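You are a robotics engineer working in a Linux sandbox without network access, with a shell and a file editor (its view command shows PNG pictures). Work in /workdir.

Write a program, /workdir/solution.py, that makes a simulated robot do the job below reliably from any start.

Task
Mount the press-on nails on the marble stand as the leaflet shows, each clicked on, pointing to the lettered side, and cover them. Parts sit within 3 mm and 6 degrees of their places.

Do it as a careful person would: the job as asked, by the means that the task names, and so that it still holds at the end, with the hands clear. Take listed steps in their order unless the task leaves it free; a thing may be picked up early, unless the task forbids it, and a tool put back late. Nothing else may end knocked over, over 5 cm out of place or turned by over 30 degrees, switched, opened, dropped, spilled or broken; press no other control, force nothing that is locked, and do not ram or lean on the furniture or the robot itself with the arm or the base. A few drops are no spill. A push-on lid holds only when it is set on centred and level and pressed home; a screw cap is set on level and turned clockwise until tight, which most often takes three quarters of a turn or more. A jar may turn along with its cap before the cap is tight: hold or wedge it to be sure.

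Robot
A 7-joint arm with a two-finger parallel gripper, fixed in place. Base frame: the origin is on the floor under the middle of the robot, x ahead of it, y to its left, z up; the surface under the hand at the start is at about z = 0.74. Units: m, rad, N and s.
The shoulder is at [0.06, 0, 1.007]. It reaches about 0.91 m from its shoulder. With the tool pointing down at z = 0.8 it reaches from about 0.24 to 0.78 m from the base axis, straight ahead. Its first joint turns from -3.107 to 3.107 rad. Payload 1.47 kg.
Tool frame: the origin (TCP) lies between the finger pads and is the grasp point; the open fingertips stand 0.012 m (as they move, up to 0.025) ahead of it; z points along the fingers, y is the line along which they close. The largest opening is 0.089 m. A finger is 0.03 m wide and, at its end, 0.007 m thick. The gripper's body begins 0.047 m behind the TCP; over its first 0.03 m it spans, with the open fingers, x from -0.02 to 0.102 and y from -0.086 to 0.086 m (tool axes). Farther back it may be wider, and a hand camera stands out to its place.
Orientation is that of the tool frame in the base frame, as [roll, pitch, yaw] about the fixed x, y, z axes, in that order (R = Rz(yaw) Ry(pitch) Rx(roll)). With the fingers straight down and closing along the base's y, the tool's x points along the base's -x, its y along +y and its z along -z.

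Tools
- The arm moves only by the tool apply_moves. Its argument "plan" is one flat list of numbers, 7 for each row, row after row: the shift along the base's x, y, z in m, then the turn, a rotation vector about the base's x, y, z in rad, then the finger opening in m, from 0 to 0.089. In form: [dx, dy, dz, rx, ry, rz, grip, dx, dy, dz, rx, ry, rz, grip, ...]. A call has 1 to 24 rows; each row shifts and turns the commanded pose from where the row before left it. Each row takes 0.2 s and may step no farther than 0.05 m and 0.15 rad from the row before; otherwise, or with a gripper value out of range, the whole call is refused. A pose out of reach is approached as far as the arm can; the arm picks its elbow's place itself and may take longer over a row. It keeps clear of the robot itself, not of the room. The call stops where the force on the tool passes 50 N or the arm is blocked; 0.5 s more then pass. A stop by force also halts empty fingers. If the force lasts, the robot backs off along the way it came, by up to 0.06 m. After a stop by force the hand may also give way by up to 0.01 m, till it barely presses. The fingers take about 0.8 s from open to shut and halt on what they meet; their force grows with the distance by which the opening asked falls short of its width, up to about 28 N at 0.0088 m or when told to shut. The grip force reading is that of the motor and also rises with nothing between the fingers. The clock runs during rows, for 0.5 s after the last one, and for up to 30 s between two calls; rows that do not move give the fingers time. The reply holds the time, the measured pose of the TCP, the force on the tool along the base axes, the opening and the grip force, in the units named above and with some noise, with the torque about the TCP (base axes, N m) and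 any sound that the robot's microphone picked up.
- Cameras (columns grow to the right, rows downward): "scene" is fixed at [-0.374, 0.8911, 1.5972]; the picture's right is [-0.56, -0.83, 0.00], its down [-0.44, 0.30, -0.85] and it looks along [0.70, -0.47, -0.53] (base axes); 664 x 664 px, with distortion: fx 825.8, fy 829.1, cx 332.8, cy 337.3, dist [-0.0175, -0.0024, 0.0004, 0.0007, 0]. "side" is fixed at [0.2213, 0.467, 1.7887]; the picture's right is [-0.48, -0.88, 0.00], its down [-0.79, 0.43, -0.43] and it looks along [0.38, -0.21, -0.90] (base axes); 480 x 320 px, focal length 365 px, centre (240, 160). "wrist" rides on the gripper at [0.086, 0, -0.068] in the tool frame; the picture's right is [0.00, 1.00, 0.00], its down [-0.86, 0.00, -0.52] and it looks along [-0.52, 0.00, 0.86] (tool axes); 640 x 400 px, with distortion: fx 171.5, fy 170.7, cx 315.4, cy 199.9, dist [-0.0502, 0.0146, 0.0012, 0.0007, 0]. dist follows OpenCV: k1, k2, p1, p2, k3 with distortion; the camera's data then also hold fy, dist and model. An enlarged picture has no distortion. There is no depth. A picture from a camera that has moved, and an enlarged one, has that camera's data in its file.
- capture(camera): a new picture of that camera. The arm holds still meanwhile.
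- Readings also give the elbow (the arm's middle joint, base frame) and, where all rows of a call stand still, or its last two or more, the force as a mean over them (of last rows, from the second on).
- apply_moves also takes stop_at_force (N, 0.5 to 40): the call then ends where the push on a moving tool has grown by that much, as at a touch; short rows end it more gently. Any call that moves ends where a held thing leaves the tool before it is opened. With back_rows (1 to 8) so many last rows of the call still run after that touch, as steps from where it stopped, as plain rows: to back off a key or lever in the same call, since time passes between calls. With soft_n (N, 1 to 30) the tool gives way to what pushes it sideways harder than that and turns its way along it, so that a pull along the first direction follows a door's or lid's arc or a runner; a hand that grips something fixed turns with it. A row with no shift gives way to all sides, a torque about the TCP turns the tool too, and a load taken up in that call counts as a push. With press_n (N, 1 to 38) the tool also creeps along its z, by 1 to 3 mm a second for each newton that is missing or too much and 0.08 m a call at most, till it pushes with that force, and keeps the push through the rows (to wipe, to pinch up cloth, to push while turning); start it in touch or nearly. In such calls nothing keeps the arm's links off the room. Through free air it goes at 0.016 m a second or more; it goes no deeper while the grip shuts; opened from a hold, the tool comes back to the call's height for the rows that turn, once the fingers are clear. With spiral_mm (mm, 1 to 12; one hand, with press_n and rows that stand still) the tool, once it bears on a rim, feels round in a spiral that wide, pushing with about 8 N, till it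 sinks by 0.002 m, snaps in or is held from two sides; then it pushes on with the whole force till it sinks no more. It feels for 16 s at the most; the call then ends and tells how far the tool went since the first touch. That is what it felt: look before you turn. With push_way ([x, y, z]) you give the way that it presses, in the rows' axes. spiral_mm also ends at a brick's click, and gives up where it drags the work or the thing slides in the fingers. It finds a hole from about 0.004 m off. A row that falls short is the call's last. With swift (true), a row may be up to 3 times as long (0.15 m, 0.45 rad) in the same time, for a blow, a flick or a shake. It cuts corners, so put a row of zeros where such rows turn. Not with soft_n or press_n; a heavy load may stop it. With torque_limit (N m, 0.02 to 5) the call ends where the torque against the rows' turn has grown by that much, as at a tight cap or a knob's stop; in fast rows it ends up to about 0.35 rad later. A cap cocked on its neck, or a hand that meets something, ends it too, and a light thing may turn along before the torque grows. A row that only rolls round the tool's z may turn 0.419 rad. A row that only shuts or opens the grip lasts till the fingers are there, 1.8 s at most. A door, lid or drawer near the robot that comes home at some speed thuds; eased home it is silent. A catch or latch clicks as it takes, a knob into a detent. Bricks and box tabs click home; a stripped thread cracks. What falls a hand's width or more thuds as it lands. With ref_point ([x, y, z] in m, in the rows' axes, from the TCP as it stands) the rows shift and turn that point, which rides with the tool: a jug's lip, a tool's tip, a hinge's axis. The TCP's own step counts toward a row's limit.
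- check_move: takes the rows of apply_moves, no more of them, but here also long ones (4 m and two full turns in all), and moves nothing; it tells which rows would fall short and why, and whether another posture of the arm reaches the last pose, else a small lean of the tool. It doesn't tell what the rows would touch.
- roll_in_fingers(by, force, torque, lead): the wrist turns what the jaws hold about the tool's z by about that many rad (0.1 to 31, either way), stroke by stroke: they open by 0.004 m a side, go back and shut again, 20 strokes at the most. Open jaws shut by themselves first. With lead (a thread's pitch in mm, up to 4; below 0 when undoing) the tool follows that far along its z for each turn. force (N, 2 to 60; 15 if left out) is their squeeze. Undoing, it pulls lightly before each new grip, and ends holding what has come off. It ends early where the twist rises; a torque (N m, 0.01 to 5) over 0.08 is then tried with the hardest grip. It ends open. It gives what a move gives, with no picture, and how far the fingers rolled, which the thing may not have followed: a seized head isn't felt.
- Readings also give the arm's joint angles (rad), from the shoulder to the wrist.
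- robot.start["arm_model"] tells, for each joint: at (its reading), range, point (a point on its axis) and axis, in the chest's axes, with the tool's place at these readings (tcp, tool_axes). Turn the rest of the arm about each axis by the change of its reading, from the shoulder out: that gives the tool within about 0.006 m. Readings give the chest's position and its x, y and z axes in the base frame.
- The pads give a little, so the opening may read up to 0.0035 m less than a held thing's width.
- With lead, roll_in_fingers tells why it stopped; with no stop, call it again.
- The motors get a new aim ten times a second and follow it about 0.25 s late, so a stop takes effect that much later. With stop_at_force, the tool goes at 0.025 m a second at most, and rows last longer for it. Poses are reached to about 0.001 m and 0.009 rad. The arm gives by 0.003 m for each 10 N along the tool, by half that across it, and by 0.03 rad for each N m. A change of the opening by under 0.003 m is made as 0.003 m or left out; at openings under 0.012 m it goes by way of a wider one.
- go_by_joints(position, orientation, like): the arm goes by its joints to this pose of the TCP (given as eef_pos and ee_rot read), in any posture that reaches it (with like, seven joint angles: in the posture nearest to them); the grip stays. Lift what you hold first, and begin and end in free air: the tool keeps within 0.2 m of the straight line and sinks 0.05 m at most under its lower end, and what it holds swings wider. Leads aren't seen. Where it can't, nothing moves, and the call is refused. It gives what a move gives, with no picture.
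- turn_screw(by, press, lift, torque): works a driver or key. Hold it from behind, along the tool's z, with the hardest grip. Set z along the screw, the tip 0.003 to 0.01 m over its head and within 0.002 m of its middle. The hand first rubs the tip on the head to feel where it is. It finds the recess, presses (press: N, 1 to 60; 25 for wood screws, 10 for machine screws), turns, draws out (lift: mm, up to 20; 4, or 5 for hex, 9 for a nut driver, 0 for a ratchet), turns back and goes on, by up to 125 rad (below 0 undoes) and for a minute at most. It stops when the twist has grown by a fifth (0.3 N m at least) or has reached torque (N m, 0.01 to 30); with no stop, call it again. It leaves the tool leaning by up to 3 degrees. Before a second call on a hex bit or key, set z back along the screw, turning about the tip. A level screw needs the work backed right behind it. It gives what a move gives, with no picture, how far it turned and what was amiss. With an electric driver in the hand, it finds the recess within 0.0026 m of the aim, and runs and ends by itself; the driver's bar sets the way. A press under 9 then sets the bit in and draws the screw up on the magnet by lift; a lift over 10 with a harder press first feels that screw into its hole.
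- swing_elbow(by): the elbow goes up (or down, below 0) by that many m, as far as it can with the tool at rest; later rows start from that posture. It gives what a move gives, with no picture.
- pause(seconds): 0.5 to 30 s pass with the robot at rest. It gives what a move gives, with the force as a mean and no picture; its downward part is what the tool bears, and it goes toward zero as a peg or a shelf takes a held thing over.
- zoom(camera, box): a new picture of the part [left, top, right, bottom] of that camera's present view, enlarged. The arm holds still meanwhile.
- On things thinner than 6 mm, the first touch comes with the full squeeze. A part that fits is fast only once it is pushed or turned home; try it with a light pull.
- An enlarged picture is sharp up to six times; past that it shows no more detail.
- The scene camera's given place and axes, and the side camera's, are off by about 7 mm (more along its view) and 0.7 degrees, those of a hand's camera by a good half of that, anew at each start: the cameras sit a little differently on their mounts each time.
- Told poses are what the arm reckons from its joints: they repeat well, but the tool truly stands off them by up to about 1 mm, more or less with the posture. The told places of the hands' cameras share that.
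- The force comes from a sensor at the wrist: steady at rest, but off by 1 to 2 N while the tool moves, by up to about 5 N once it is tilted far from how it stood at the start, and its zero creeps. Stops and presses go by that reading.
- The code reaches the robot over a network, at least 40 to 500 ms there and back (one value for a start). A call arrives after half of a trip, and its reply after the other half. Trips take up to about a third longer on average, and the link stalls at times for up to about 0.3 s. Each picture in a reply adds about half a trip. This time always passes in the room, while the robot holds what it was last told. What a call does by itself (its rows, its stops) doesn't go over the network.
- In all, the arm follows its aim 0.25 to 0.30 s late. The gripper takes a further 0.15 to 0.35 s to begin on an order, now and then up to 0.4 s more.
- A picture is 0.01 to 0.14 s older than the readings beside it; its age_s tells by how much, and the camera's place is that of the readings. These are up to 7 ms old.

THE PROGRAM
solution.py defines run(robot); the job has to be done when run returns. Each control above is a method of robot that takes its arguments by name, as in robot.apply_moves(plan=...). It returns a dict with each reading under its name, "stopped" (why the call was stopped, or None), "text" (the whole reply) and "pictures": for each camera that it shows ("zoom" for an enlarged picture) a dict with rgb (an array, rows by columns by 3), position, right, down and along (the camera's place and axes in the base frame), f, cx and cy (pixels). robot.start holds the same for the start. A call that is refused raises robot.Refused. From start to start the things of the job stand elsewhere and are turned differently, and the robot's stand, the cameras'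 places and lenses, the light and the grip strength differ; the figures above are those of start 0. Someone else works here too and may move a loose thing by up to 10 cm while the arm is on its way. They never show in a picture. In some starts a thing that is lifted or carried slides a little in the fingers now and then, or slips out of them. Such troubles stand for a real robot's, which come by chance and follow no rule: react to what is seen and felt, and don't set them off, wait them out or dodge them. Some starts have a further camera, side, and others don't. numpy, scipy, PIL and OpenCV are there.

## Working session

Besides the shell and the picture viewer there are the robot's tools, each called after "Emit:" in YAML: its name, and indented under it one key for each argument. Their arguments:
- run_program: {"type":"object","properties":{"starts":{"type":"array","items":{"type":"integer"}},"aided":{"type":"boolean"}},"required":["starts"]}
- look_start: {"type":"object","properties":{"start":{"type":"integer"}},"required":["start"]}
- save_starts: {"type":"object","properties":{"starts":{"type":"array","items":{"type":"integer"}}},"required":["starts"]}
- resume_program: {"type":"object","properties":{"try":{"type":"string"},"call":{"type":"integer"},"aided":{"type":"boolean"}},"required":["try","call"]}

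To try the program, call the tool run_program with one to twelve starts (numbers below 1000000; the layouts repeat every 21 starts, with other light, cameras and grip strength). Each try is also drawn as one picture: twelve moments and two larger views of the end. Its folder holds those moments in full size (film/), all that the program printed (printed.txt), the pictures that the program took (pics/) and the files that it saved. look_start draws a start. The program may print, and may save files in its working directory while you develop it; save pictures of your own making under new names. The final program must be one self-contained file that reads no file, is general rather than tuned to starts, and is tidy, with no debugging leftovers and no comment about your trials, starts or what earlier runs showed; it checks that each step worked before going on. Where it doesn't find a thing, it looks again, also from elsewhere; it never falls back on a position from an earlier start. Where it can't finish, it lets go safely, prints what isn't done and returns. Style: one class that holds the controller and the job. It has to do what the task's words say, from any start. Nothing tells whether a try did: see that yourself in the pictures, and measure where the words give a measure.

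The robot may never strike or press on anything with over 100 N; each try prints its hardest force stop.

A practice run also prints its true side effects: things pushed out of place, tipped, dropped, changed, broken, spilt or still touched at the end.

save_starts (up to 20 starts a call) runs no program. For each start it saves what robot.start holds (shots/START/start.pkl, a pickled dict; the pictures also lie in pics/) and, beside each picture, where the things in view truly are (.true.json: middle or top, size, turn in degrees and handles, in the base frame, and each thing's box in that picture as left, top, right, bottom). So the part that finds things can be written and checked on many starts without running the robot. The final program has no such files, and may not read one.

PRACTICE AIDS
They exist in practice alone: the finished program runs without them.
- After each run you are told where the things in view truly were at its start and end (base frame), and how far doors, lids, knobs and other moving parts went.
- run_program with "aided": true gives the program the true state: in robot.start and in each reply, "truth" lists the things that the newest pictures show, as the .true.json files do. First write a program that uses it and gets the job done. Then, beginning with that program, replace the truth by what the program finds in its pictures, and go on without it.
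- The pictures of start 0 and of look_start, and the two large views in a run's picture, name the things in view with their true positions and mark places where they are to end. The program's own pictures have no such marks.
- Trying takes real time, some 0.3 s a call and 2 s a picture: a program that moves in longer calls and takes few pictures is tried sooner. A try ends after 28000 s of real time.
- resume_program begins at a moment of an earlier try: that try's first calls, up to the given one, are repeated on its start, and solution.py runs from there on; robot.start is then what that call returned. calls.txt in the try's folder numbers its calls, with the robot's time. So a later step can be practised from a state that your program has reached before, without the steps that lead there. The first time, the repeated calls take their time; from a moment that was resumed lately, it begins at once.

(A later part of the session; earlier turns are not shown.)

```bash
cd /workdir; cat src/e_survey.py src/f_grasp.py src/g_find.py
```

```text
    # ---- The lie of the table

    def overhead(self, views, height, weights):
        """A map, seen from straight above, of the weights of the colours that pictures show at a height."""
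        values = np.array([weights.get(name, 0) for name in COLOURS], np.float32)
        ground = np.dstack([MAP_GRID, np.full(MAP_GRID.shape[:2], self.table + height * MM)])
        total, count = np.zeros((2, *ground.shape[:2]), np.float32)
        for view in views:
            pixels = self.project(view, ground).astype(np.float32)
            open_view = 1 - self.silhouette(view, self.fingers(view)).astype(np.float32)
            total += cv2.remap(values[self.classes(view)] * open_view, pixels, None, cv2.INTER_LINEAR)
            count += cv2.remap(open_view, pixels, None, cv2.INTER_LINEAR)
        return total / np.maximum(count, 1)

    def search_map(self, kind, chart, boxes, yaws):
        """Where a pattern of boxes (length, width, offset across, weight) matches a map best, and how well."""
        size = int(max(box[0] for box in boxes) * MM / MAP_STEP * 0.6) + 10
        padded = cv2.copyMakeBorder(chart, size, size, size, size, cv2.BORDER_CONSTANT)
        best = -np.inf, None
        for yaw in yaws:
            axes = turn((yaw - 90) * DEG * UP)
            stencil = np.zeros((2 * size + 1,) * 2, np.float32)
            for length, width, offset, weight in boxes:
                points = (cuboid(length, width, 0, 0) + (0, offset * MM, 0)) @ axes.T
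                paint(stencil, points[:, :2] / MAP_STEP + size, weight)
            _, score, _, (column, row) = cv2.minMaxLoc(cv2.matchTemplate(padded, stencil / np.abs(stencil).sum(),
                                                                         cv2.TM_CCORR))
            if score > best[0]:
                best = score, pose(kind, [*MAP_GRID[row, column], self.table], axes)
        return best

    @staticmethod
    def patches(chart, least):
        """The outlines of the patches of a map that cover at least so many square metres."""
        outlines = cv2.findContours((chart > 0.5).astype(np.uint8), cv2.RETR_EXTERNAL, cv2.CHAIN_APPROX_SIMPLE)[0]
        return [MAP_GRID[outline[:, 0, 1], outline[:, 0, 0]].astype(np.float32) for outline in outlines
                if cv2.contourArea(outline) * MAP_STEP ** 2 > least]

    def map_stand(self, views):
        """Finds the stand; its y axis points away from the lettered side, which faces the robot."""
        chart = self.overhead(views, MARBLE[3], {"white": 1, "dark": 1})
        score, stand = self.search_map("marble", chart, [(MARBLE[0] + 50, MARBLE[1] + 50, 0, -1), (*MARBLE[:2], 0, 1)],
                                       range(-90, 90, 4))
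        if score < 0.25 or self.on_table(stand.place) < 0:
            raise Setback("the stand was not found")
        self.fit(stand, views, (8, 8, 0, 0, 0, 3), (10, 6))
        stand = pose("stand", stand.place, stand.axes)
        self.fit(stand, views, (4, 4, 0, 0, 0, 2), (10, 8, 6, 4), calibrate=not self.calibrated)
        self.place_stand(stand)

    def place_stand(self, stand):
        """Takes a new pose for the stand, and for all that sits on it."""
        for thing in self.things():
            if thing.seat is not None:
                twist = stand.axes @ self.stand.axes.T
                thing.place, thing.axes = stand.place + twist @ (thing.place - self.stand.place), twist @ thing.axes
        self.stand = stand

    def map_table(self, views):
        """Finds the table's edges and the large things that the hand has to keep clear of."""
        chart = cv2.morphologyEx(self.overhead(views, 0, {"table": 1, "mat": 1}), cv2.MORPH_OPEN, disc(9))
        self.table_top = cv2.convexHull(max(self.patches(chart, 0), key=cv2.contourArea))
        inside = paint(np.zeros(chart.shape, np.float32), (self.table_top[:, 0] - MAP_GRID[0, 0]) / MAP_STEP)
        self.clutter, self.boards = [], []
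        for patch in self.patches(self.overhead(views, 0, {"cloth": 2}) * inside, 0.003):
            centre, (length, width), yaw = cv2.minAreaRect(patch)
            heap = pose("cloth", [*centre, self.table], turn(yaw * DEG * UP))
            self.clutter.append(self.solid(heap, length / MM, width / MM, 0, 85, 0.3 * min(length, width) / MM))
        chart = self.overhead(views, BOARD[3], {"wood": 1, "holder": 1}) * inside
        for _ in range(2):
            score, board = self.search_map("board", chart, [(BOARD[0] + 20, BOARD[1] + 20, 0, -1), (*BOARD[:2], 0, 1)],
                                           range(-90, 90, 4))
            if score > 0.45:
                self.fit(board, views, (6, 6, 0, 0, 0, 3), (8, 5, 4))
                self.boards.append(board)
                paint(chart, (corners(board)[0][:, :2] - MAP_GRID[0, 0]) / MAP_STEP, 0)
        chart = self.overhead(views, 0, {"white": 1, "dark": 1, "table": -1}) * inside
        _, self.leaflet = self.search_map("leaflet", chart, [(LEAFLET[0] + 60, 60, 0, -1), (LEAFLET[0], 30, 15, 1)],
                                          range(-45, 46, 3))
        self.fit(self.leaflet, views, (10, 10, 0, 0, 0, 3), (10, 6, 4))

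    # ---- Choosing a grasp

    @staticmethod
    def square_pinches(thing):
        """Ways to pinch a part between opposite faces, in its own frame, with the box that the pads have to miss."""
        def pinch(centre, line, width, depths, missed=None):
            return Record(centre=np.multiply(centre, MM), line=line, width=width * MM, skew=np.zeros(3), depths=depths,
                          missed=missed, cost=0.3 * bool(missed))

        x, y, z = np.eye(3)
        if thing.kind == "holder":
            lines = [level(yaw) for yaw in np.arange(0, 180, 20) * DEG] if tilt(thing) < 20 * DEG else [
                thing.axes.T @ unit(np.cross(thing.axes[:, 2], UP))]
            return ([pinch((0, 0, 10.5), line, 19.7, (6, 4)) for line in lines]
                    + [pinch((0, 0, 36), line, 17.7, (8, 5), (24, 24, 0, 15, 12)) for line in lines])
        length, width = NAILS[thing.kind]
        return [pinch((-1.5, 0, 11), y, max(width, 12.5), (8, 6, 4)), pinch((1, 0, 11), y, max(width, 12.5), (2.5,)),
                pinch((0.08 * length, 0, 14.7), x, length, (7, 5, 4, 3.2, 2.5)),
                pinch((0, 0, 4.5), x, 12.5, (5, 3.5), (length, width + 2, 10, 18)), pinch((0, 0, 8.3), z, 16.8, (5, 4))]

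    @staticmethod
    def skew_pinches(thing):
        """Pinches along any level line, between the outermost points, where friction holds them."""
        points, found = np.vstack(SHAPES[thing.kind]), []
        for yaw in np.arange(0, 180, 10) * DEG:
            line = thing.axes.T @ level(yaw)
            span = points @ line
            one, other = points[span > span.max() - 0.4 * MM], points[span < span.min() + 0.4 * MM]
            apart = np.linalg.norm(np.cross(one[:, None] - other, line), axis=2)
            i, j = np.unravel_index(apart.argmin(), apart.shape)
            if apart[i, j] < 0.55 * np.ptp(span):
                found.append(Record(centre=(one[i] + other[j]) / 2, line=line, width=np.ptp(span), missed=None,
                                    skew=(one[i] - other[j]) / 2, depths=(5, 3.5, 2.2),
                                    cost=1 + 3 * apart[i, j] / np.ptp(span)))
        return found

    def upright_grasps(self, thing):
        """Grasps from straight above that fit the way in which a thing is set on the stand."""
        if tilt(thing) > 3 * DEG:
            return []
        if thing.kind == "holder":
            yaws, width, tips = np.arange(0, 360, 15) * DEG, 19.7 * MM, 9.5 * MM
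        elif thing.kind == "cover":
            yaws, width, tips = [heading(thing.axes[:, 1])], 16 * MM, 69 * MM
        else:
            yaws, width, tips = [heading(-thing.axes[:, 0])], max(NAILS[thing.kind][1], 12.5) * MM, 3 * MM
        tcp = thing.place + (tips + fingertip(width)) * UP
        grasps = [Record(tcp=tcp, axes=hand_axes(yaw), width=width, opening=width + 2 * room, cost=cost, put=None,
                         centre=thing.place, line=None if thing.kind not in NAILS else thing.axes[:, 1])
                  for yaw in yaws for room, cost in ROOMS]
        return self.clear_grasps(thing, grasps)

    def clear_grasps(self, thing, grasps):
        """The grasps that the hand can come down to without brushing anything, at a cost for small gaps."""
        floors, obstacles, kept = self.floors(), self.obstacles(thing), []
        for width, opening in {(grasp.width, grasp.opening) for grasp in grasps}:
            group = [grasp for grasp in grasps if (grasp.width, grasp.opening) == (width, opening)]
            tcp, axes = np.array([grasp.tcp for grasp in group]), np.array([grasp.axes for grasp in group])
            low = np.minimum(*(self.hand_clearance(tcp, axes, span, floors) for span in (width, opening)))
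            good = np.flatnonzero(low > SKIN + 0.6 * MM)
            if len(good):
                gap = np.min([self.hand_clearance(tcp[good] + rise * UP, axes[good], opening, obstacles)
                              for rise in (0, 0.012, 0.025)], 0)
                for i, room in zip(good, gap):
                    group[i].cost += 250 * max(0, 8 * MM - room)
                    kept += [group[i]] * int(room > 1.8 * MM)
        return kept

    def turning_grasps(self, thing, pinches):
        """Grasps by which a part can be set down elsewhere, more upright if possible, each with the lean to do so."""
        points = np.vstack(corners(thing))[::3]
        ups = np.array([hand_axes(0, lean)[2] for lean in LEANS])
        grasps = []
        for pinch in pinches:
            centre, line, width = thing.place + thing.axes @ pinch.centre, thing.axes @ pinch.line, pinch.width
            if abs(line[2]) > 0.45:
                continue
            if abs(line[2]) < 0.15:
                line = unit(line * (1, 1, 0))
            down = unit(line * line[2] - UP)
            group = []
            for side, lean in product((1, -1), LEANS):
                axes = turn(side * line * -lean) @ np.column_stack([np.cross(side * line, down), side * line, down])
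                skew = np.abs(thing.axes @ pinch.skew @ axes)
                group += [Record(tcp=centre - axes @ (along * MM, 0, fingertip(width) - depth * MM - skew[2]), axes=axes,
                                 width=width, opening=width + 2 * room, centre=centre, line=line, frame=(side, lean),
                                 cost=pinch.cost + cost + 0.03 * abs(along) + 2.5 / depth + 3 * abs(line[2])
                                 + 0.4 * abs(lean))
                          for along, depth, (room, cost) in product((-11, -8, -4, 0, 4, 8, 11), pinch.depths, ROOMS)
                          if abs(along) + skew[0] / MM < 12 and (abs(along) in (0, 8) or tilt(thing) > 20 * DEG)]
            group = self.clear_grasps(thing, group)
            if not group:
                continue
            tcp, axes = np.array([grasp.tcp for grasp in group]), np.array([grasp.axes for grasp in group])
            balls = self.hand_balls(width)
            lowest = (balls[:, :3] @ ups.T - balls[:, 3:] - 4 * MM * (balls[:, 3:] > 0.01)).min(0)
            under = (((points - tcp[:, None]) @ axes) @ ups.T).min(1)
            drop = np.maximum(0, under - lowest + 0.6 * MM)
            slant = np.arccos(np.clip((thing.axes[:, 2] @ axes) @ ups.T, -1, 1)) / DEG
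            steep = np.abs((thing.axes[:, 0] @ axes) @ ups.T) * (thing.kind in NAILS)
            costs = np.where(slant < (22 if thing.kind in NAILS else 8), slant / 12,
                             np.where(slant < 110, 5 + np.abs(slant - 90) / 20, 8 + slant / 90))
            costs = costs + 5 * steep + 0.5 * drop / MM + 0.4 * np.abs(LEANS) + 1000 * (drop > 3 * MM)
            if pinch.missed:
                costs[self.hand_clearance(tcp, axes, width, [self.solid(thing, *pinch.missed)]) < 0] += 1000
            best = {}
            for grasp, row in zip(group, costs):
                grasp.cost, grasp.put = grasp.cost + row.min(), LEANS[row.argmin()]
                if grasp.cost < getattr(best.get(grasp.frame), "cost", 1000):
                    best[grasp.frame] = grasp
            grasps += best.values()
        return grasps

    def choose(self, grasps, doubt):
        """The cheapest grasp that the arm reaches.  Doubt varies the choice after a failure."""
        for grasp in grasps:
            grasp.cost += doubt * self.chance.random()
        grasps = sorted(grasps, key=lambda grasp: grasp.cost)
        for first in range(0, len(grasps), 48):
            batch = grasps[first:first + 48]
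            joints, effort = self.postures(np.array([grasp.tcp for grasp in batch]),
                                           np.array([grasp.axes for grasp in batch]))
            total = 0.3 * effort + [grasp.cost for grasp in batch]
            if np.isfinite(total.min()):
                grasp = batch[total.argmin()]
                grasp.joints = joints[total.argmin()]
                return grasp
        return None

    def plan(self, thing):
        doubt = 0.8 * min(self.failures[thing.kind], 4)
        direct = self.choose(self.upright_grasps(thing), doubt)
        if thing.kind == "cover" or direct and direct.cost < 1.6 + doubt:
            return direct
        square = self.choose(self.turning_grasps(thing, self.square_pinches(thing)), doubt)
        if square and square.cost < 7.5 + doubt:
            return square
        skew = self.choose(self.turning_grasps(thing, self.skew_pinches(thing)), doubt)
        return min(filter(None, (square, skew)), key=lambda grasp: grasp.cost, default=None) or direct

    # ---- Finding the things

    def over_stand(self, along, height, yaw=0.0):
        """Brings the TCP to a height over the plate, with the camera on the lettered side."""
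        stand = self.stand
        self.travel(stand.place + stand.axes @ (along, 0, PLATE[3] * MM + height),
                    hand_axes(heading(stand.axes[:, 1]) + yaw))
        self.settle()

    def calibrate(self):
        """Feels the height of the plate, then learns from pictures of it how the camera sits on its mount."""
        self.stand_clear(0)
        self.over_stand(HOLE_PITCH / 2, 0.11)
        shut = self.picture(self.tcp + 0.02 * self.axes[:, 2], 0.02)
        self.reach(self.tcp - 0.072 * UP)
        if not self.feel_down(0.026):
            raise Setback("the stand was not felt")
        self.table = self.stand.place[2] = self.tcp[2] - fingertip(0) - PLATE[3] * MM
        self.stand_clear(WIDE_OPEN)
        views = []
        for along, height, yaw in ((0, 100, 0), (0, 100, -80), (0, 100, -40), (0, 100, 40), (0, 100, 80), (70, 100, 0),
                                   (-70, 100, 0), (0, 200, 0)):
            self.over_stand(along * MM, height * MM, yaw * DEG)
            views.append(self.picture(self.stand.place + PLATE[3] * MM * UP, 0.09))
        if self.fit(self.stand, views, (4, 4, 0, 0, 0, 2), (20, 14, 10, 7, 5, 4, 4), calibrate=True) < 0.6:
            raise Setback("the stand was not seen clearly")
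        tips = pose("fingertips", shut.tcp, shut.tool)
        if self.fit(tips, [shut], (2, 2, 0, 0, 0, 0), (24, 16, 10, 6, 4), shut.tool) > 0.35:
            self.mount_error[:3] -= (tips.place - shut.tcp) @ shut.axes
        self.calibrated = True
        return views

    def survey(self):
        """Maps the whole table; returns the pictures."""
        self.haze = 90
        self.stand_clear(WIDE_OPEN)
        views = list(self.tiles())
        if self.balance is None:
            self.set_balance(views)
        self.map_table(views)
        if self.stand_moved or not self.calibrated:
            self.map_stand(views)
        if self.calibrated:
            return views
        closer = self.calibrate()
        self.map_table(views)
        return views + closer[-1:]

    def missing(self):
        wanted = Counter(holder=len(NAILS), **dict.fromkeys(SEATS, 1))
        return wanted - Counter(thing.kind for thing in self.things())

    def lose(self, thing, reason):
        """Forgets where a thing is, so that it is looked for; returns the setback."""
        self.held = None
        self.last_seen = np.r_[thing.place[:2], self.table]
        if thing is self.cover:
            self.cover = None
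        else:
            self.parts.remove(thing)
        return Setback(f"the {thing.name} {reason}")

    def search(self):
        """Looks for what is missing: round the place where it was last seen, or else all over the table."""
        near, self.last_seen = self.last_seen, None
        if near is None:
            views = self.survey()
        else:
            self.haze = 50 if self.cover else 90
            self.stand_clear(WIDE_OPEN)
            self.face(near, 0.3, (15, 30, 45))
            views = [self.picture(near, 0.14)]
        if self.cover is None:
            self.examine(views, ["cover"], lambda seen: np.linalg.norm(seen.place - self.stand.place))
        if self.cover:
            self.haze = 50
            self.examine(views, ["holder"], lambda seen: (seen.area < 200, -heading(seen.place)))
            self.examine(views, list(NAILS), lambda seen: (seen.kind == "white", -seen.area))
        if near is None and self.missing():
            raise Setback("not found: " + ", ".join(self.missing()))

    def examine(self, views, kinds, order):
        """Inspects the sightings of some kinds in turn, till none of these kinds is missing."""
        visited = []
        for seen in sorted((seen for view in views for seen in self.sightings(view) if seen.kind in kinds), key=order):
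            wanted = [kind for kind in kinds if kind in self.missing()]
            settled = visited + [middle(thing) for thing in self.things() if thing.kind in kinds and thing.seat is None]
            if not wanted or seen.kind not in wanted + ["white"] or any(
                    np.linalg.norm(np.cross(place - seen.eye, seen.ray)) < 0.012 for place in settled):
                continue
            visited.append(seen.place)
            try:
                self.inspect(wanted, seen.place)
            except Setback:
                self.stand_clear(WIDE_OPEN)

    def inspect(self, kinds, near):
        """Looks closely at a point, from several sides if need be, and takes note of the thing that is there."""
        yaws = np.arange(0, 360, 20) * DEG
        for _ in range(3):
            self.face(near, 0.17, (30, 45, 58), yaws)
            yaws = yaws[np.abs(wrap(yaws - heading(-self.axes[:, 0]))) > 45 * DEG]
            views, found = [], []
            for reach in (0.045, 0.035):
                if views:
                    self.sidestep()
                views.append(self.picture(near, reach))
                misses = [(np.linalg.norm(np.cross(near - seen.eye, seen.ray)), seen)
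                          for seen in self.sightings(views[-1]) if seen.kind in kinds or seen.kind == "white" and kinds[0] in NAILS]
                if misses and min(miss for miss, _ in misses) < 0.03:
                    found.append(min(misses, key=lambda pair: pair[0])[1])
                    across = [np.eye(3) - np.outer(seen.ray, seen.ray) for seen in found]
                    near = near + np.linalg.solve(sum(across) + 0.01 * np.eye(3),
                                                  sum(part @ (seen.eye - near) for part, seen in zip(across, found)))
                if not found:
                    return
            guesses = [self.recognise(kind, near, views, self.known()) for kind in kinds
                       if any(seen.kind in (kind, "white") for seen in found)]
            thing = max(guesses, key=lambda guess: guess.share)
            if thing.share > 0.55 and self.note(thing, views):
                return

    def note(self, thing, views):
        """Rests a thing that was found on what bears it and adds it to those known; tells whether it is sound."""
        centre = middle(thing)
        upright = tilt(thing) < 7 * DEG
        if upright:
            thing.axes = turn(heading(thing.axes[:, 0]) * UP)
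            thing.place += centre - middle(thing)
        points = np.vstack(corners(thing, SHAPES["case"] if thing.kind == "cover" else None))
        gap = (points[:, 2] - self.floor(points)).min()
        if abs(gap) < 3 * MM:
            self.fit(thing, views, (2, 2, 0, 0, 0, 3), (8, 5, 4))
            thing.lift = gap
            thing.place[2] -= gap
        if thing.kind == "cover":
            if self.face_cover(thing, [self.picture(thing.place + 0.035 * UP, 0.1)]) < 0.45:
                return False
            self.cover = thing
        else:
            self.parts.append(thing)
        for seat in self.free_seats(thing.kind):
            if upright and np.linalg.norm(thing.place - self.goal(thing.kind, seat).place) < 3 * MM:
                thing.seat = seat
        return True
```

```bash
cd /workdir; cat src/h_job.py src/dev_log.py
```

```text
    # ---- Handling

    def hold(self, thing):
        self.held = thing
        thing.axes_in_hand, thing.place_in_hand = self.axes.T @ thing.axes, self.axes.T @ (thing.place - self.tcp)

    def hand_pose(self, place, axes):
        """The tool pose at which the held thing has this pose."""
        tool = axes @ self.held.axes_in_hand.T
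        return place - tool @ self.held.place_in_hand, tool

    def pick(self, thing, grasp):
        """Checks from just above that a thing is still there, comes down round it and grips it."""
        if grasp is None:
            raise self.lose(thing, "offers no grasp")
        self.stand_clear(grasp.opening)
        lift, thing.lift = thing.lift * UP, 0.0
        thing.place, grasp.tcp = thing.place + lift, grasp.tcp + lift
        above = grasp.tcp + (np.ptp(np.vstack(corners(thing))[:, 2]) + 0.015) * UP
        self.travel(above, grasp.axes, self.inverse(above[None], grasp.axes[None], grasp.joints[None])[0][0])
        self.settle()
        now = self.look_again(thing)
        twist = now.axes @ thing.axes.T
        if now.share < 0.45 or np.linalg.norm(middle(now) - middle(thing)) > 4 * MM or abs(rotvec(twist)[2]) > 12 * DEG:
            raise self.lose(thing, "is no longer where it was")
        tcp, axes = now.place + twist @ (grasp.tcp - thing.place), twist @ grasp.axes
        thing.place, thing.axes = now.place, now.axes
        self.come_down(thing, tcp, axes, lift)
        self.set_grip(0)
        if self.width < 5 * MM or grasp.put is None and abs(self.width - grasp.width) > 3.5 * MM:
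            self.set_grip(grasp.opening)
            raise self.lose(thing, "was not gripped well")
        thing.place = thing.place + axes[:, 1] * ((self.tcp - tcp) @ axes[:, 1])
        if thing.kind == "holder" and grasp.put is None:
            thing.axes = self.axes @ hand_axes(np.pi / 2).T
        self.hold(thing)

    def look_again(self, thing):
        """Where one close picture shows a thing whose height and attitude are known."""
        return self.recognise(thing.kind, middle(thing), [self.picture(middle(thing), 0.032)], [], thing.axes)

    def come_down(self, thing, tcp, axes, lift):
        """Lowers the open fingers round a thing.  Close over a floor, they feel for it and take their height from it."""
        gap = self.hand_clearance(tcp[None] - lift, axes[None], self.grip, self.floors())[0] - SKIN
        try:
            self.reach(np.r_[tcp[:2], self.tcp[2] - 8 * MM], axes)
            self.reach(tcp + 5 * MM * UP, axes)
        except Setback:
            raise self.lose(thing, "was in the way of the fingers") from None
        if self.feel_down(self.tcp[2] - tcp[2] + (gap + 3 * MM) * (gap < 2.5 * MM)):
            if self.tcp[2] > tcp[2] + 2 * MM:
                raise self.lose(thing, "was in the way of the fingers")
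            thing.place[2] += self.tcp[2] + gap - tcp[2]
            tcp[2] = self.tcp[2] + gap
        if self.tcp[2] < tcp[2] - 0.4 * MM:
            self.reach(tcp, axes)

    def release(self, room):
        """Opens the fingers by some room on each side and lifts them off the thing."""
        thing, self.held = self.held, None
        self.set_grip(self.width + 2 * room)
        self.rise(np.ptp(np.vstack(corners(thing))[:, 2]) + 0.012)
        self.settle()

    def set_aside(self, lean):
        """Sets the held thing down on a free part of the table, with the hand at a lean."""
        thing, load = self.held, self.load()
        others = self.solids()[1:]
        spots = np.array([(x, y, self.table + 5 * MM) for x in np.arange(0.3, 0.52, 0.03) for y in np.arange(-0.3, 0.5, 0.04)])
        room = np.minimum(self.distance(spots, others), [self.on_table(spot) for spot in spots])
        cost = 40 * np.maximum(0, 0.09 - room) + np.linalg.norm(spots - (thing.place + self.stand.place) / 2, axis=1)
        choices = [(rank, yaw) for rank in cost.argsort()[:6] for yaw in np.arange(0, 360, 30) * DEG]
        axes = np.array([hand_axes(yaw, lean) for _, yaw in choices])
        points = load @ axes.transpose(0, 2, 1)
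        tcp = np.array([spots[rank] for rank, _ in choices]) - points.mean(1)
        tcp[:, 2] = self.table - points[..., 2].min(1)
        gap = self.hand_clearance(tcp, axes, self.width + 0.02, others, load)
        joints, effort = self.postures(tcp + 0.025 * UP, axes)
        total = effort + self.postures(tcp, axes)[1] + [4 * cost[rank] for rank, _ in choices] + 1000 * (gap < 0.012)
        best = total.argmin()
        if total[best] > 500:
            raise Setback("there was no room to set a thing down")
        self.travel(tcp[best] + 0.025 * UP, axes[best], joints[best])
        self.reach(tcp[best] + 0.01 * UP, axes[best])
        self.put_down(0.025)

    def put_down(self, depth):
        """Lowers the held thing till it touches, lets go and forgets its pose, which it may change as it settles."""
        thing = self.held
        self.feel_down(depth)
        self.release(0.01)
        self.lose(thing, "was put down")
        return thing

    # ---- Mounting

    def goal(self, kind, seat):
        stand = self.stand
        return pose(kind, stand.place + stand.axes @ (seat * HOLE_PITCH, 0, FITS[kind][0] * MM),
                    stand.axes @ turn(-np.pi / 2 * UP * (kind in NAILS)))

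    def free_seats(self, kind):
        taken = [thing.seat for thing in self.things() if thing.kind == kind]
        return [seat for seat in (range(2, -3, -1) if kind == "holder" else [SEATS[kind]]) if seat not in taken]

    def look_at_stand(self):
        stand = pose("stand", self.stand.place, self.stand.axes)
        view = self.picture(stand.place + PLATE[3] * MM * UP, 0.085)
        if self.fit(stand, [view], (3, 3, 0, 0, 0, 2), (14, 10, 7, 5, 4)) < 0.4:
            self.stand_moved = True
            raise Setback("the stand is no longer where it was")
        self.place_stand(stand)

    def look_in_hand(self):
        """Measures how the held thing sits in the fingers."""
        thing = self.held
        view = self.picture(middle(thing), 0.03)
        guesses = [pose(thing.kind, thing.place + self.axes[:, 0] * shift * MM, thing.axes) for shift in (0, -2, 2, -4, 4)]
        for guess in guesses:
            guess.share = self.fit(guess, [view], (2, 1, 0, 0, 2, 4 * (thing.kind in NAILS)), (12, 8, 6, 5, 4), self.axes)
        now = max(guesses, key=lambda guess: guess.share - 15 * np.linalg.norm(guess.place - thing.place))
        if thing.kind == "cover":
            now.share = min(now.share, self.face_cover(now, [self.picture(now.place + 0.03 * UP, 0.09)]))
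        if now.share < 0.3:
            raise Setback(f"the {thing.name} has turned in the fingers")
        thing.place, thing.axes = now.place, now.axes
        self.hold(thing)
        return view

    def line_up(self, seat):
        """The pose that the held thing is to take, from pictures that show it together with its place."""
        kind = self.held.kind
        self.look_at_stand()
        view = self.look_in_hand()
        goal = self.goal(kind, seat)
        if kind in NAILS:
            holder = self.goal("holder", seat)
            if self.fit(holder, [view], (1, 1, 0, 0, 0, 0), (12, 8, 6, 4)) < 0.35:
                self.parts = [part for part in self.parts if (part.kind, part.seat) != ("holder", seat)]
                raise Setback("a holder has left its hole")
            goal.place[:2] = holder.place[:2]
        return goal

    def insert(self, seat):
        """Lowers the held thing into its seat.  Where it stops on the rim, that tells how deep it sits in the hand."""
        thing = self.held
        depth = (FITS[thing.kind][1] - FITS[thing.kind][0]) * MM
        goal = self.goal(thing.kind, seat)
        self.travel(*self.hand_pose(np.r_[goal.place[:2], self.table + 0.095], goal.axes))
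        self.settle()
        goal = self.line_up(seat)
        self.reach(*self.hand_pose(goal.place + (depth + 6 * MM) * UP, goal.axes))
        for offset in ((0, 0), (0, 0), (0, 1), (0, -1), (1, 0), (-1, 0)):
            goal = self.line_up(seat)
            aim = goal.place + self.stand.axes[:, :2] @ offset * MM
            self.reach(*self.hand_pose(aim + (depth + 2.5 * MM) * UP, goal.axes), 0.4 * MM)
            self.snapped = False
            self.feel_down(depth + 12 * MM, force=7)
            height = thing.place[2] - goal.place[2]
            if height < depth / 2:
                return
            thing.place[2] += depth - height
            self.hold(thing)
            self.rise(6 * MM)
            self.settle()
        raise Setback(f"the {thing.name} does not go in")

    def press(self):
        """Pushes straight down, harder and harder, till a snap is heard; tells whether it was.

        The arm bends under the push, so its aim is led against the bending and the hand stays over the part.
        """
        self.settle()
        tcp, axes, rest = self.tcp, self.axes, self.wrench

        def bear(force):
            astray = np.r_[(tcp - self.tcp) * (1, 1, 0), rotvec(axes @ self.axes.T)]
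            change = astray - self.compliance() @ (rest + (0, 0, force, 0, 0, 0) - self.wrench)
            return self.rows(change[:3], change[3:], 2)

        force = 0
        while not self.snapped and force < 42 and tcp[2] - self.tcp[2] < 3.5 * MM and bear(force + 3.5):
            force += 3.5
        for _ in range(8):
            if self.wrench[2] - rest[2] < 2:
                break
            bear(max(0, self.wrench[2] - rest[2] - 10))
        return self.snapped

    def confirm(self, thing):
        """Checks that a thing sits at its place."""
        goal = self.goal(thing.kind, thing.seat)
        now = self.look_again(pose(thing.kind, goal.place, thing.axes))
        if now.share < 0.45 or np.linalg.norm(now.place - goal.place) > 2.5 * MM:
            raise self.lose(thing, "does not sit at its place")
        thing.place, thing.axes = now.place, now.axes

    def mount(self, thing):
        """Brings a thing to its seat or, if it cannot be taken the right way, stands it up for the next time."""
        grasp = self.plan(thing)
        self.pick(thing, grasp)
        self.rise(0.025)
        if grasp.put is not None:
            self.failures[thing.kind] += 0.25
            self.set_aside(grasp.put)
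            self.inspect_again(thing)
            return
        seat = self.free_seats(thing.kind)[0]
        self.insert(seat)
        thing.clicked = thing.kind in NAILS and self.press()
        thing.seat = seat
        self.release(4 * MM)
        self.confirm(thing)
        self.failures[thing.kind] /= 2

    def inspect_again(self, thing):
        self.haze = 50
        self.stand_clear(WIDE_OPEN)
        self.inspect([thing.kind], middle(thing))

    def push_home(self, nail):
        """Clicks a nail on with the shut fingertips."""
        self.stand_clear(0)
        self.over_stand(nail.seat * HOLE_PITCH, nail.place[2] - self.table + 0.01 + fingertip(0))
        self.look_at_stand()
        self.confirm(nail)
        self.reach(nail.place + (0.021 + fingertip(0)) * UP)
        self.snapped = False
        if self.feel_down(0.01):
            self.press()
            nail.clicked = True
        self.rise(0.025)
        self.settle()
        self.confirm(nail)

    def askew(self, nail):
        return abs(wrap(heading(nail.axes[:, 0]) - heading(-self.stand.axes[:, 1]))) > 3.5 * DEG

    def straighten(self, nail):
        """Turns a mounted nail till it points to the lettered side."""
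        self.failures[nail.kind] += 0.5
        self.pick(nail, self.choose(self.upright_grasps(nail), 0))
        self.look_in_hand()
        self.reach(*self.hand_pose(nail.place, self.goal(nail.kind, nail.seat).axes))
        self.release(4 * MM)
        self.confirm(nail)

    # ---- The job

    def undone(self):
        nails = {part.kind: part for part in self.parts if part.kind in NAILS and part.seat is not None}
        lacking = [f"{len(self.free_seats('holder'))} holders are not in their holes"] * bool(self.free_seats("holder"))
        for kind in NAILS:
            if kind not in nails:
                lacking.append(f"the {kind} nail is not mounted")
            elif not nails[kind].clicked or self.askew(nails[kind]):
                lacking.append(f"the {kind} nail is not clicked on straight")
        return lacking + ["the cover is not on"] * bool(self.free_seats("cover"))

    def step(self):
        """Does the next thing in the leaflet's order: holders, nails, cover."""
        if self.missing() or self.stand_moved:
            self.task = "search"
            self.search()
            self.stand_moved = False
            return
        self.haze, self.last_seen = 0, None
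        for nail in self.parts:
            if nail.kind in NAILS and nail.seat is not None and (not nail.clicked or self.askew(nail)):
                self.task = nail.kind
                (self.straighten if nail.clicked else self.push_home)(nail)
                return
        loose = [thing for thing in self.things() if thing.seat is None]
        thing = min(loose, key=lambda thing: (
            {"holder": 0, "cover": 2}.get(thing.kind, 1),
            (tilt(thing) > 7 * DEG) + np.linalg.norm(thing.place - self.shoulder)
            + 3 * int(self.failures[thing.kind]) * self.chance.random()))
        self.task = thing.kind
        self.mount(thing)

    def let_go(self):
        """Sets down what the hand still holds."""
        for attempt in (lambda: (self.rise(0.03), self.set_aside(0.0)), lambda: self.put_down(0.15)):
            try:
                if self.held:
                    attempt()
            except Setback as setback:
                print(f"Setback: {setback}.")

    def work(self):
        while self.undone() and max(self.failures.values(), default=0) < 9:
            try:
                self.step()
            except (Setback, self.robot.Refused) as setback:
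                print(f"Setback: {setback}.")
                self.failures[self.task] += 1
                self.let_go()
        self.haze = 150
        self.stand_clear(WIDE_OPEN)
        print("Not done: " + "; ".join(self.undone()) + "." if self.undone() else "The nails are mounted and covered.")


def run(robot):
    NailDisplay(robot).work()


import pickle, time, traceback
np.set_printoptions(suppress=True, linewidth=200, precision=2)
def brief(x):
    if isinstance(x, Thing):
        return '<%s %s rpy%s s%.2f%s>' % (x.kind, (x.place*1e3).round(1), Rotation.from_matrix(x.axes).as_euler('xyz', degrees=True).round(1), x.share, '' if x.seat is None else ' seat%d' % x.seat)
    if isinstance(x, Record):
        if hasattr(x, 'rgb'): return 'v%d' % x.n
        if hasattr(x, 'put'): return 'grasp(w%.1f o%.1f tcp%s lean%.0f put%s c%.1f)' % (x.width*1e3, x.opening*1e3, (x.tcp*1e3).round(1), -np.degrees(np.arcsin(x.axes[2,0])), None if x.put is None else round(x.put/DEG), x.cost)
        return 'rec'
    if isinstance(x, np.ndarray): return str((x*1e3).round(1)) if x.shape == (3,) else 'arr'
    if isinstance(x, (list, tuple)): return '[' + ' '.join(brief(y) for y in x[:3]) + (' ..]' if len(x) > 3 else ']')
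    if isinstance(x, float): return '%.4g' % x
    return str(x) if not callable(x) else 'fn'
class Dev(NailDisplay):
    n = 0; depth = 0; t = 0; calls = 0; quiet = 0
    out = None; shares = []
    def log(self, *a):
        if Dev.out is None: Dev.out = open('log.txt', 'w')
        print('%6.1f #%d %s' % (self.t, self.calls, ' ' * self.depth), *a, file=Dev.out, flush=True)
    def read(self, reply):
        self.t = reply.get('time', 0)
        if reply.get('heard') or reply.get('stopped'): self.log('!', reply.get('heard'), (reply.get("stopped") or "")[:38], (np.array(reply['eef_pos'])*1e3).round(1), np.array(reply['ft_force']), 'w%.1f' % (reply['width']*1e3))
        super().read(reply)
    def view(self, shot, tcp, axes, opening):
        self.n += 1
        held = self.held and pose(self.held.kind, self.held.place, self.held.axes)
        pickle.dump(dict(shot={k: (cv2.imencode('.png', v)[1] if k == 'rgb' else v) for k, v in shot.items()}, tcp=tcp, axes=axes, opening=opening, joints=self.joints, tag=self.task, truth=self.truth,
                         state=dict({k: getattr(self, k) for k in 'balance dim table_top table mount_error clutter haze'.split()},
                                    **{k: (lambda x: x and vars(x))(getattr(self, k)) for k in ('stand', 'cover', 'leaflet', 'held')},
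                                    **{k: [vars(x) for x in getattr(self, k)] for k in ('parts', 'boards')})), open('v%03d.pkl' % self.n, 'wb'))
        v = super().view(shot, tcp, axes, opening); v.n = self.n
        return v
    def fit(self, thing, views, play, *a, **k):
        before = pose(thing.kind, thing.place, thing.axes)
        share = super().fit(thing, views, play, *a, **k)
        self.shares.append(share)
        if not self.quiet:
            self.log('fit', thing.kind, brief(views), 's%.2f' % share, 'd', ((thing.place - before.place)*1e3).round(2), (rotvec(thing.axes @ before.axes.T)/DEG).round(2), *(['mount', self.mount_error/np.repeat([MM, DEG], 3)] if k.get('calibrate') else []))
        return share
    def recognise(self, kind, near, views, known=(), attitude=None):
        self.quiet += 1; r = super().recognise(kind, near, views, known, attitude); self.quiet -= 1
        self.log('recognise', brief(views), brief(r), 'd', ((middle(r) - near)*1e3).round(2), '' if attitude is None else 'dyaw %.1f' % (rotvec(r.axes @ attitude.T)[2]/DEG))
        return r
    def look_in_hand(self):
        self.quiet += 1; t = self.held; p = t.place_in_hand.copy(); a = t.axes_in_hand.copy(); self.shares = []
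        try: return super().look_in_hand()
        finally: self.quiet -= 1; self.log('in_hand v%d' % self.n, np.array(self.shares), ((t.place_in_hand - p)*1e3).round(2), (rotvec(t.axes_in_hand @ a.T)/DEG).round(1))
    def hold(self, thing):
        super().hold(thing); self.log('hold', (thing.place_in_hand*1e3).round(2), 'w%.1f' % (self.width*1e3), brief(thing))
    pressing = None
    def press(self):
        self.pressing = self.tcp
        try: return super().press()
        finally: self.pressing = None
    def rows(self, *a, **k):
        r = super().rows(*a, **k)
        if self.pressing is not None: self.log('bear', ((self.tcp - self.pressing)*1e3).round(1), self.wrench)
        return r
    def hop(self, tcp, axes, joints):
        self.aim = (self.joints, joints, self.tcp, tcp); super().hop(tcp, axes, joints)
    def reach(self, tcp, axes=None, within=0.6 * MM):
        t0 = self.t; super().reach(tcp, axes, within); self.log('reach %.0fs' % (self.t - t0), (tcp*1e3).round(1), 'err', ((self.tcp - tcp)*1e3).round(2), '' if axes is None else (rotvec(self.axes @ axes.T)/DEG).round(2))
    def feel_down(self, depth, force=2.5, step=MM):
        a = self.tcp; r = super().feel_down(depth, force, step); self.log('feel_down %.1f' % (depth*1e3), r, ((self.tcp - a)*1e3).round(2), self.wrench[:3]); return r
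def traced(name):
    plain = getattr(Dev, name)
    def f(self, *a, **k):
        self.log(name, *[brief(x) for x in a]); self.depth += 1; t0 = time.process_time()
        try:
            r = plain(self, *a, **k)
            if r is not None and name not in ('survey', 'calibrate', 'look_in_hand'): self.log('->', brief(r), 'cpu %.1f' % (time.process_time() - t0))
            return r
        except Setback as e:
            self.log('SETBACK', e); raise
        finally: self.depth -= 1
    setattr(Dev, name, f)
for name in 'survey calibrate search inspect note plan pick release set_aside insert line_up press confirm mount push_home straighten let_go'.split(): traced(name)
def run(robot):
    pickle.dump(dict(robot.start), open('start.pkl', 'wb'))
    Dev.truth = None
    d = Dev(robot)
    def counted(name):
        plain = getattr(robot, name)
        def f(**k):
            try: r = plain(**k)
            except robot.Refused as e: d.log('REFUSED', name, str(e)[:30], *d.aim); raise
            d.calls += 1
            if name == 'zoom': d.truth = r.get('truth')
            return r
        setattr(robot, name, f)
    for name in ('apply_moves', 'go_by_joints', 'pause', 'zoom'): counted(name)
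    try: d.work()
    except Exception: print(traceback.format_exc()[-700:])
    print('t %.0f calls %d pics %d cpu %.0f' % (d.t, d.calls, d.n, time.process_time()))
```

```bash
cd /workdir; cat u10.py dbg.py u7.py lg.sh sb.sh e.py; ls runs
```

```text
from dbg import *
from u7 import things
import re,time
def wires(*d):
    box=cuboid(*d); out=[]
    for i in range(8):
        for bit in (1,2,4):
            if not i&bit:
                a,b=box[i],box[i|bit]; n=round(np.linalg.norm(b-a)/.028)
                out.append(np.linspace(a,b,n*10+2)[1:-1].reshape(n,10,3))
    return np.vstack(out)
W=np.vstack([wires(228,56,0,65),wires(225,53,0,63.5)])
def scores(j,view,places,axes):
    g=cv2.GaussianBlur(np.log(view.rgb.mean(2)+5),(0,0),SIG)
    slope=np.dstack([cv2.Sobel(g,-1,1,0),cv2.Sobel(g,-1,0,1)])/8*(1-j.silhouette(view,j.fingers(view))[...,None])
    px=j.project(view,W.reshape(-1,3)@axes.transpose(0,2,1)+places[:,None]).astype(np.float32)
    G=cv2.remap(slope.astype(np.float32),px,None,cv2.INTER_LINEAR).reshape(len(places),-1,10,2); px=px.reshape(G.shape)
    n=unit((px[:,:,-1]-px[:,:,0])[...,::-1]*(1,-1))
    c=np.abs((G.mean(2)*n).sum(-1))/(np.linalg.norm(G,axis=-1).mean(2)+EPS)
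    seen=(np.abs(G).sum((2,3))>0)
    return ((c**2-.15)*seen).sum(1)/len(W)
SIG=1.2;EPS=.002
def face(j,c,view,span):
    c=pose('cover',c.place,c.axes)
    for yaws,sh in ((np.arange(-span,span,.5),(-1.5,0,1.5)),(np.arange(-1,1.01,.1),np.arange(-1.6,1.7,.4))):
        T=np.array(list(product(sh,sh,yaws))); P=c.place+np.c_[T[:,:2],0*T[:,0]]@c.axes.T*MM; A=turn(T[:,2:]*DEG*UP)@c.axes
        s=scores(j,view,P,A); k=s.argmax(); far=s[np.abs(T[:,2]-T[k,2])>3]
        if len(far): c.rival=far.max()
        c.place,c.axes,c.share=P[k],A[k],s[k]
    return c
if __name__=='__main__':
  for run in ['016_start%d'%s for s in range(6)]+['017_start%d'%s for s in range(6,18)]:
    L=open('runs/'+run+'/log.txt').read(); j=None; print(run[4:],end=' ')
    for m in re.finditer(r'note <cover \[([^]]*)\][^\n]*\n[^\n]*fit case \[v(\d+)\]',L):
        j,v=load(run,int(m[2]),j); T=[x for x in things(v) if 'cover' in x['name']][0]; t0=time.time()
        c=face(j,pose('cover',np.array(m[1].split(),float)*MM,turn(-np.pi/2*UP)),v,90)
        print('N %.2f/%.2f e%.1f'%(c.share,c.rival,(heading(c.axes[:,0])/DEG-T['yaw']+90)%180-90),end=' ')
    for m in list(re.finditer(r'hold [^\n]*<cover[^\n]*\n[^\n]*in_hand v(\d+)',L))[:4]:
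        j,v=load(run,int(m[1])-1,j); h=j.held; c=pose('cover',h.place,j.axes@hand_axes(np.pi/2).T); j.fit(c,[v],(2,1,0,0,0,0),(20,12,8,6,5,4),j.axes); p0=c.place; j,v=load(run,int(m[1]),j)
        c=face(j,c,v,8); d=j.axes.T@(c.place-p0)*1e3
        print('| %.2f/%.2f %4.1f %4.1f y%4.1f'%(c.share,c.rival,d[0],d[1],rotvec(c.axes@(j.axes@hand_axes(np.pi/2).T).T)[2]/DEG),end=' ')
    print()
  print(time.time()-t0)
import numpy as np, cv2, pickle, glob, os, sys, subprocess
from data import mont, Rb
subprocess.run('cd /workdir; cat src/a_head.py > _m.py; echo >> _m.py; cat src/b_motion.py src/c_camera.py src/d_vision.py src/e_survey.py src/f_grasp.py src/g_find.py src/h_job.py >> _m.py',shell=True)
from _m import *
np.set_printoptions(suppress=True,linewidth=170,precision=2)
def load(run,n,j=None):
    d='runs/'+run
    if j is None:
        r=Rb(); r.start=pickle.load(open(d+'/start.pkl','rb')); j=NailDisplay(r)
    v=pickle.load(open(d+'/v%03d.pkl'%n,'rb')); v['shot']['rgb']=cv2.imdecode(v['shot']['rgb'],1)
    st=v['state']; mk=lambda x: x and Thing(**{k:w for k,w in x.items() if k in Thing.__dataclass_fields__})
    for k,x in st.items(): setattr(j,k,[mk(y) for y in x] if k in('parts','boards') else mk(x) if k in('stand','cover','leaflet','held') else x)
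    if j.held: j.held=min([t for t in j.things() if t.kind==j.held.kind],key=lambda t:np.linalg.norm(t.place-j.held.place))
    j.tcp,j.axes,j.width=v['tcp'],v['axes'],v['opening']; j.grip=j.width
    if 'joints' in v: j.joints=v['joints']
    w=j.view(v['shot'],v['tcp'],v['axes'],v['opening']); w.truth=v['truth']; w.n=n
    return j,w
def draw(j,w,things=(),text=''):
    im=np.clip(w.rgb*(1 if j.balance is None else j.balance),0,255).astype(np.uint8).copy()
    for t in things:
        if t is None: continue
        for u in j.outline(w,t)[1][::2]: cv2.circle(im,tuple(np.round(u).astype(int).tolist()),1,(255,0,255),-1)
    cv2.putText(im,'v%d %s'%(w.n,text),(4,20),0,.7,(255,255,0),2)
    return cv2.resize(im,(640,400))
def sheet_of(items,cols=3,w=500,over=True):
    ims=[]
    for run,n in items:
        j,v=load(run,n); ims.append(draw(j,v,j.things() if over else [],run[4:]))
    mont(ims,'m.png',cols,w)
if __name__=='__main__':
    items=[];over=True
    for a in sys.argv[1:]:
        if a=='raw': over=False
        elif '_' in a: run=a
        else: items.append((run,int(a)))
    sheet_of(items,over=over)
from dbg import *
import sys,re
from scipy.optimize import least_squares
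def things(v):
    T=v.truth; return T['things'] if isinstance(T,dict) else T
def corr(j,v,t,reach=4):
    P,px,n=j.outline(v,t); off,seen=j.edges(v,px,n,reach,.08); k=seen&(abs(off)<2.5)
    return (P[k]-t.place)@t.axes,px[k]+off[k,None]*n[k],n[k]
def gather(run):
    j=None; L=open('runs/'+run+'/log.txt').read()
    n0=int(re.findall(r'fit stand \[v(\d+) [^\n]*mount',L)[-1]); V=[]
    for n in range(n0-1,n0+8): j,v=load(run,n,j); V.append(v)
    s=pose('stand',j.stand.place,j.stand.axes); j.fit(s,V[1:],(4,4,0,0,0,2),(20,14,10,7,5,4,4),calibrate=True); m0=j.mount_error.copy(); D=[]
    for v in V[1:]:
        c=pose('stand',s.place,s.axes); j.fit(c,[v],(3,3,3,1,1,2),(8,5,4)); D.append((v,)+corr(j,v,c))
    t=pose('fingertips',V[0].tcp,V[0].tool); j.fit(t,[V[0]],(2,2,0,0,0,0),(24,16,10,6,4),V[0].tool); F=(V[0],)+corr(j,V[0],t)
    H=[]; table=j.table
    for a,b,rest in re.findall(r'recognise \[v(\d+) v(\d+)\] <holder ([^\n]*)',L):
        x=[float(q) for q in re.findall(r'-?\d+\.\d*',rest)]
        if abs(x[3])+abs(x[4])>8 or x[6]<.7: continue
        for n in (a,b):
            j,v=load(run,int(n),j); h=pose('holder',np.array(x[:3])*MM,np.eye(3))
            T=min([q for q in things(v) if q['name']=='nail tip holder'],key=lambda q:np.linalg.norm(q['centre']-middle(h)),default=None)
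            if T is None or np.linalg.norm(T['centre']-middle(h))>.01: continue
            if j.fit(h,[v],(2,2,2,0,0,0),(8,5,4))>.6: H.append((v,)+corr(j,v,h)+(np.array(T['centre'])-(0,0,.023),))
    return dict(m0=m0,s=s,D=D,F=F,H=H,table=table,true=[x for x in things(V[1]) if 'marble' in x['name']][0])
if __name__=='__main__':
    out={}
    for run in ['016_start%d'%s for s in range(6)]+['017_start%d'%s for s in range(6,18)]:
        g=gather(run)
        for d in g['D']+g['H']+[g['F']]: d[0].rgb=d[0].soft=d[0].classes=d[0].truth=None
        g['s']=(g['s'].place,g['s'].axes); out[run]=g
    pickle.dump(out,open('cal.pkl','wb')); print(g['true'],len(g['H']))
#!/bin/sh
# lg.sh dir pattern before after [nth]
f=runs/$1/log.txt; n=$(grep -n "$2" $f | sed -n "${5:-1}p" | cut -d: -f1); a=$((n-$3)); [ $a -lt 1 ] && a=1
sed -n "${a},$((n+$4))p" $f | sed -E 's/: the force on the tool changed[^[]*/ /; s/: the force on the tool ch/ /; s/  +/ /g; s/\[ /[/g' | cut -c1-170
#!/bin/sh
# sb.sh RUN [before]: context of the first line of each setback
for f in runs/$1*/log.txt; do echo "== $f"; awk -v B=${2:-3} '{h[NR]=$0} / pick /{p=$0} /SETBACK/{ if (NR>last+1) { if (p!=lp) print p; lp=p; for(i=NR-B;i<=NR;i++) if (h[i]!=p) print h[i]; print ""}; last=NR}' $f | sed -E 's/: the force on the too//; s/  +/ /g; s/\[ /[/g' | cut -c1-165; done
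import re
def sub(f,a,b,n=1):
    s=open('src/'+f).read(); assert s.count(a)>=1,(f,a); assert n!=1 or s.count(a)==1,(f,a,s.count(a)); open('src/'+f,'w').write(s.replace(a,b))
def between(f,a,b,new):
    s=open('src/'+f).read(); i=s.index(a); k=s.index(b,i+1) if b else len(s); open('src/'+f,'w').write(s[:i]+new+s[k:])
002_start1
003_start1
004_start2
005_start1
006_start1
007_start1
008_start1
009_start1
010_start1
010_start22
010_start43
011_start0
011_start8
012_start0
012_start1
012_start10
012_start11
012_start12
012_start2
012_start3
012_start4
012_start5
012_start6
012_start7
012_start9
013_start13
013_start14
013_start15
013_start16
013_start17
013_start18
013_start19
014_start0
014_start1
014_start2
014_start3
015_start0
015_start1
015_start2
015_start3
016_start0
016_start1
016_start2
016_start3
016_start4
016_start5
017_start10
017_start11
017_start12
017_start13
017_start14
017_start15
017_start16
017_start17
017_start6
017_start7
017_start8
017_start9
```

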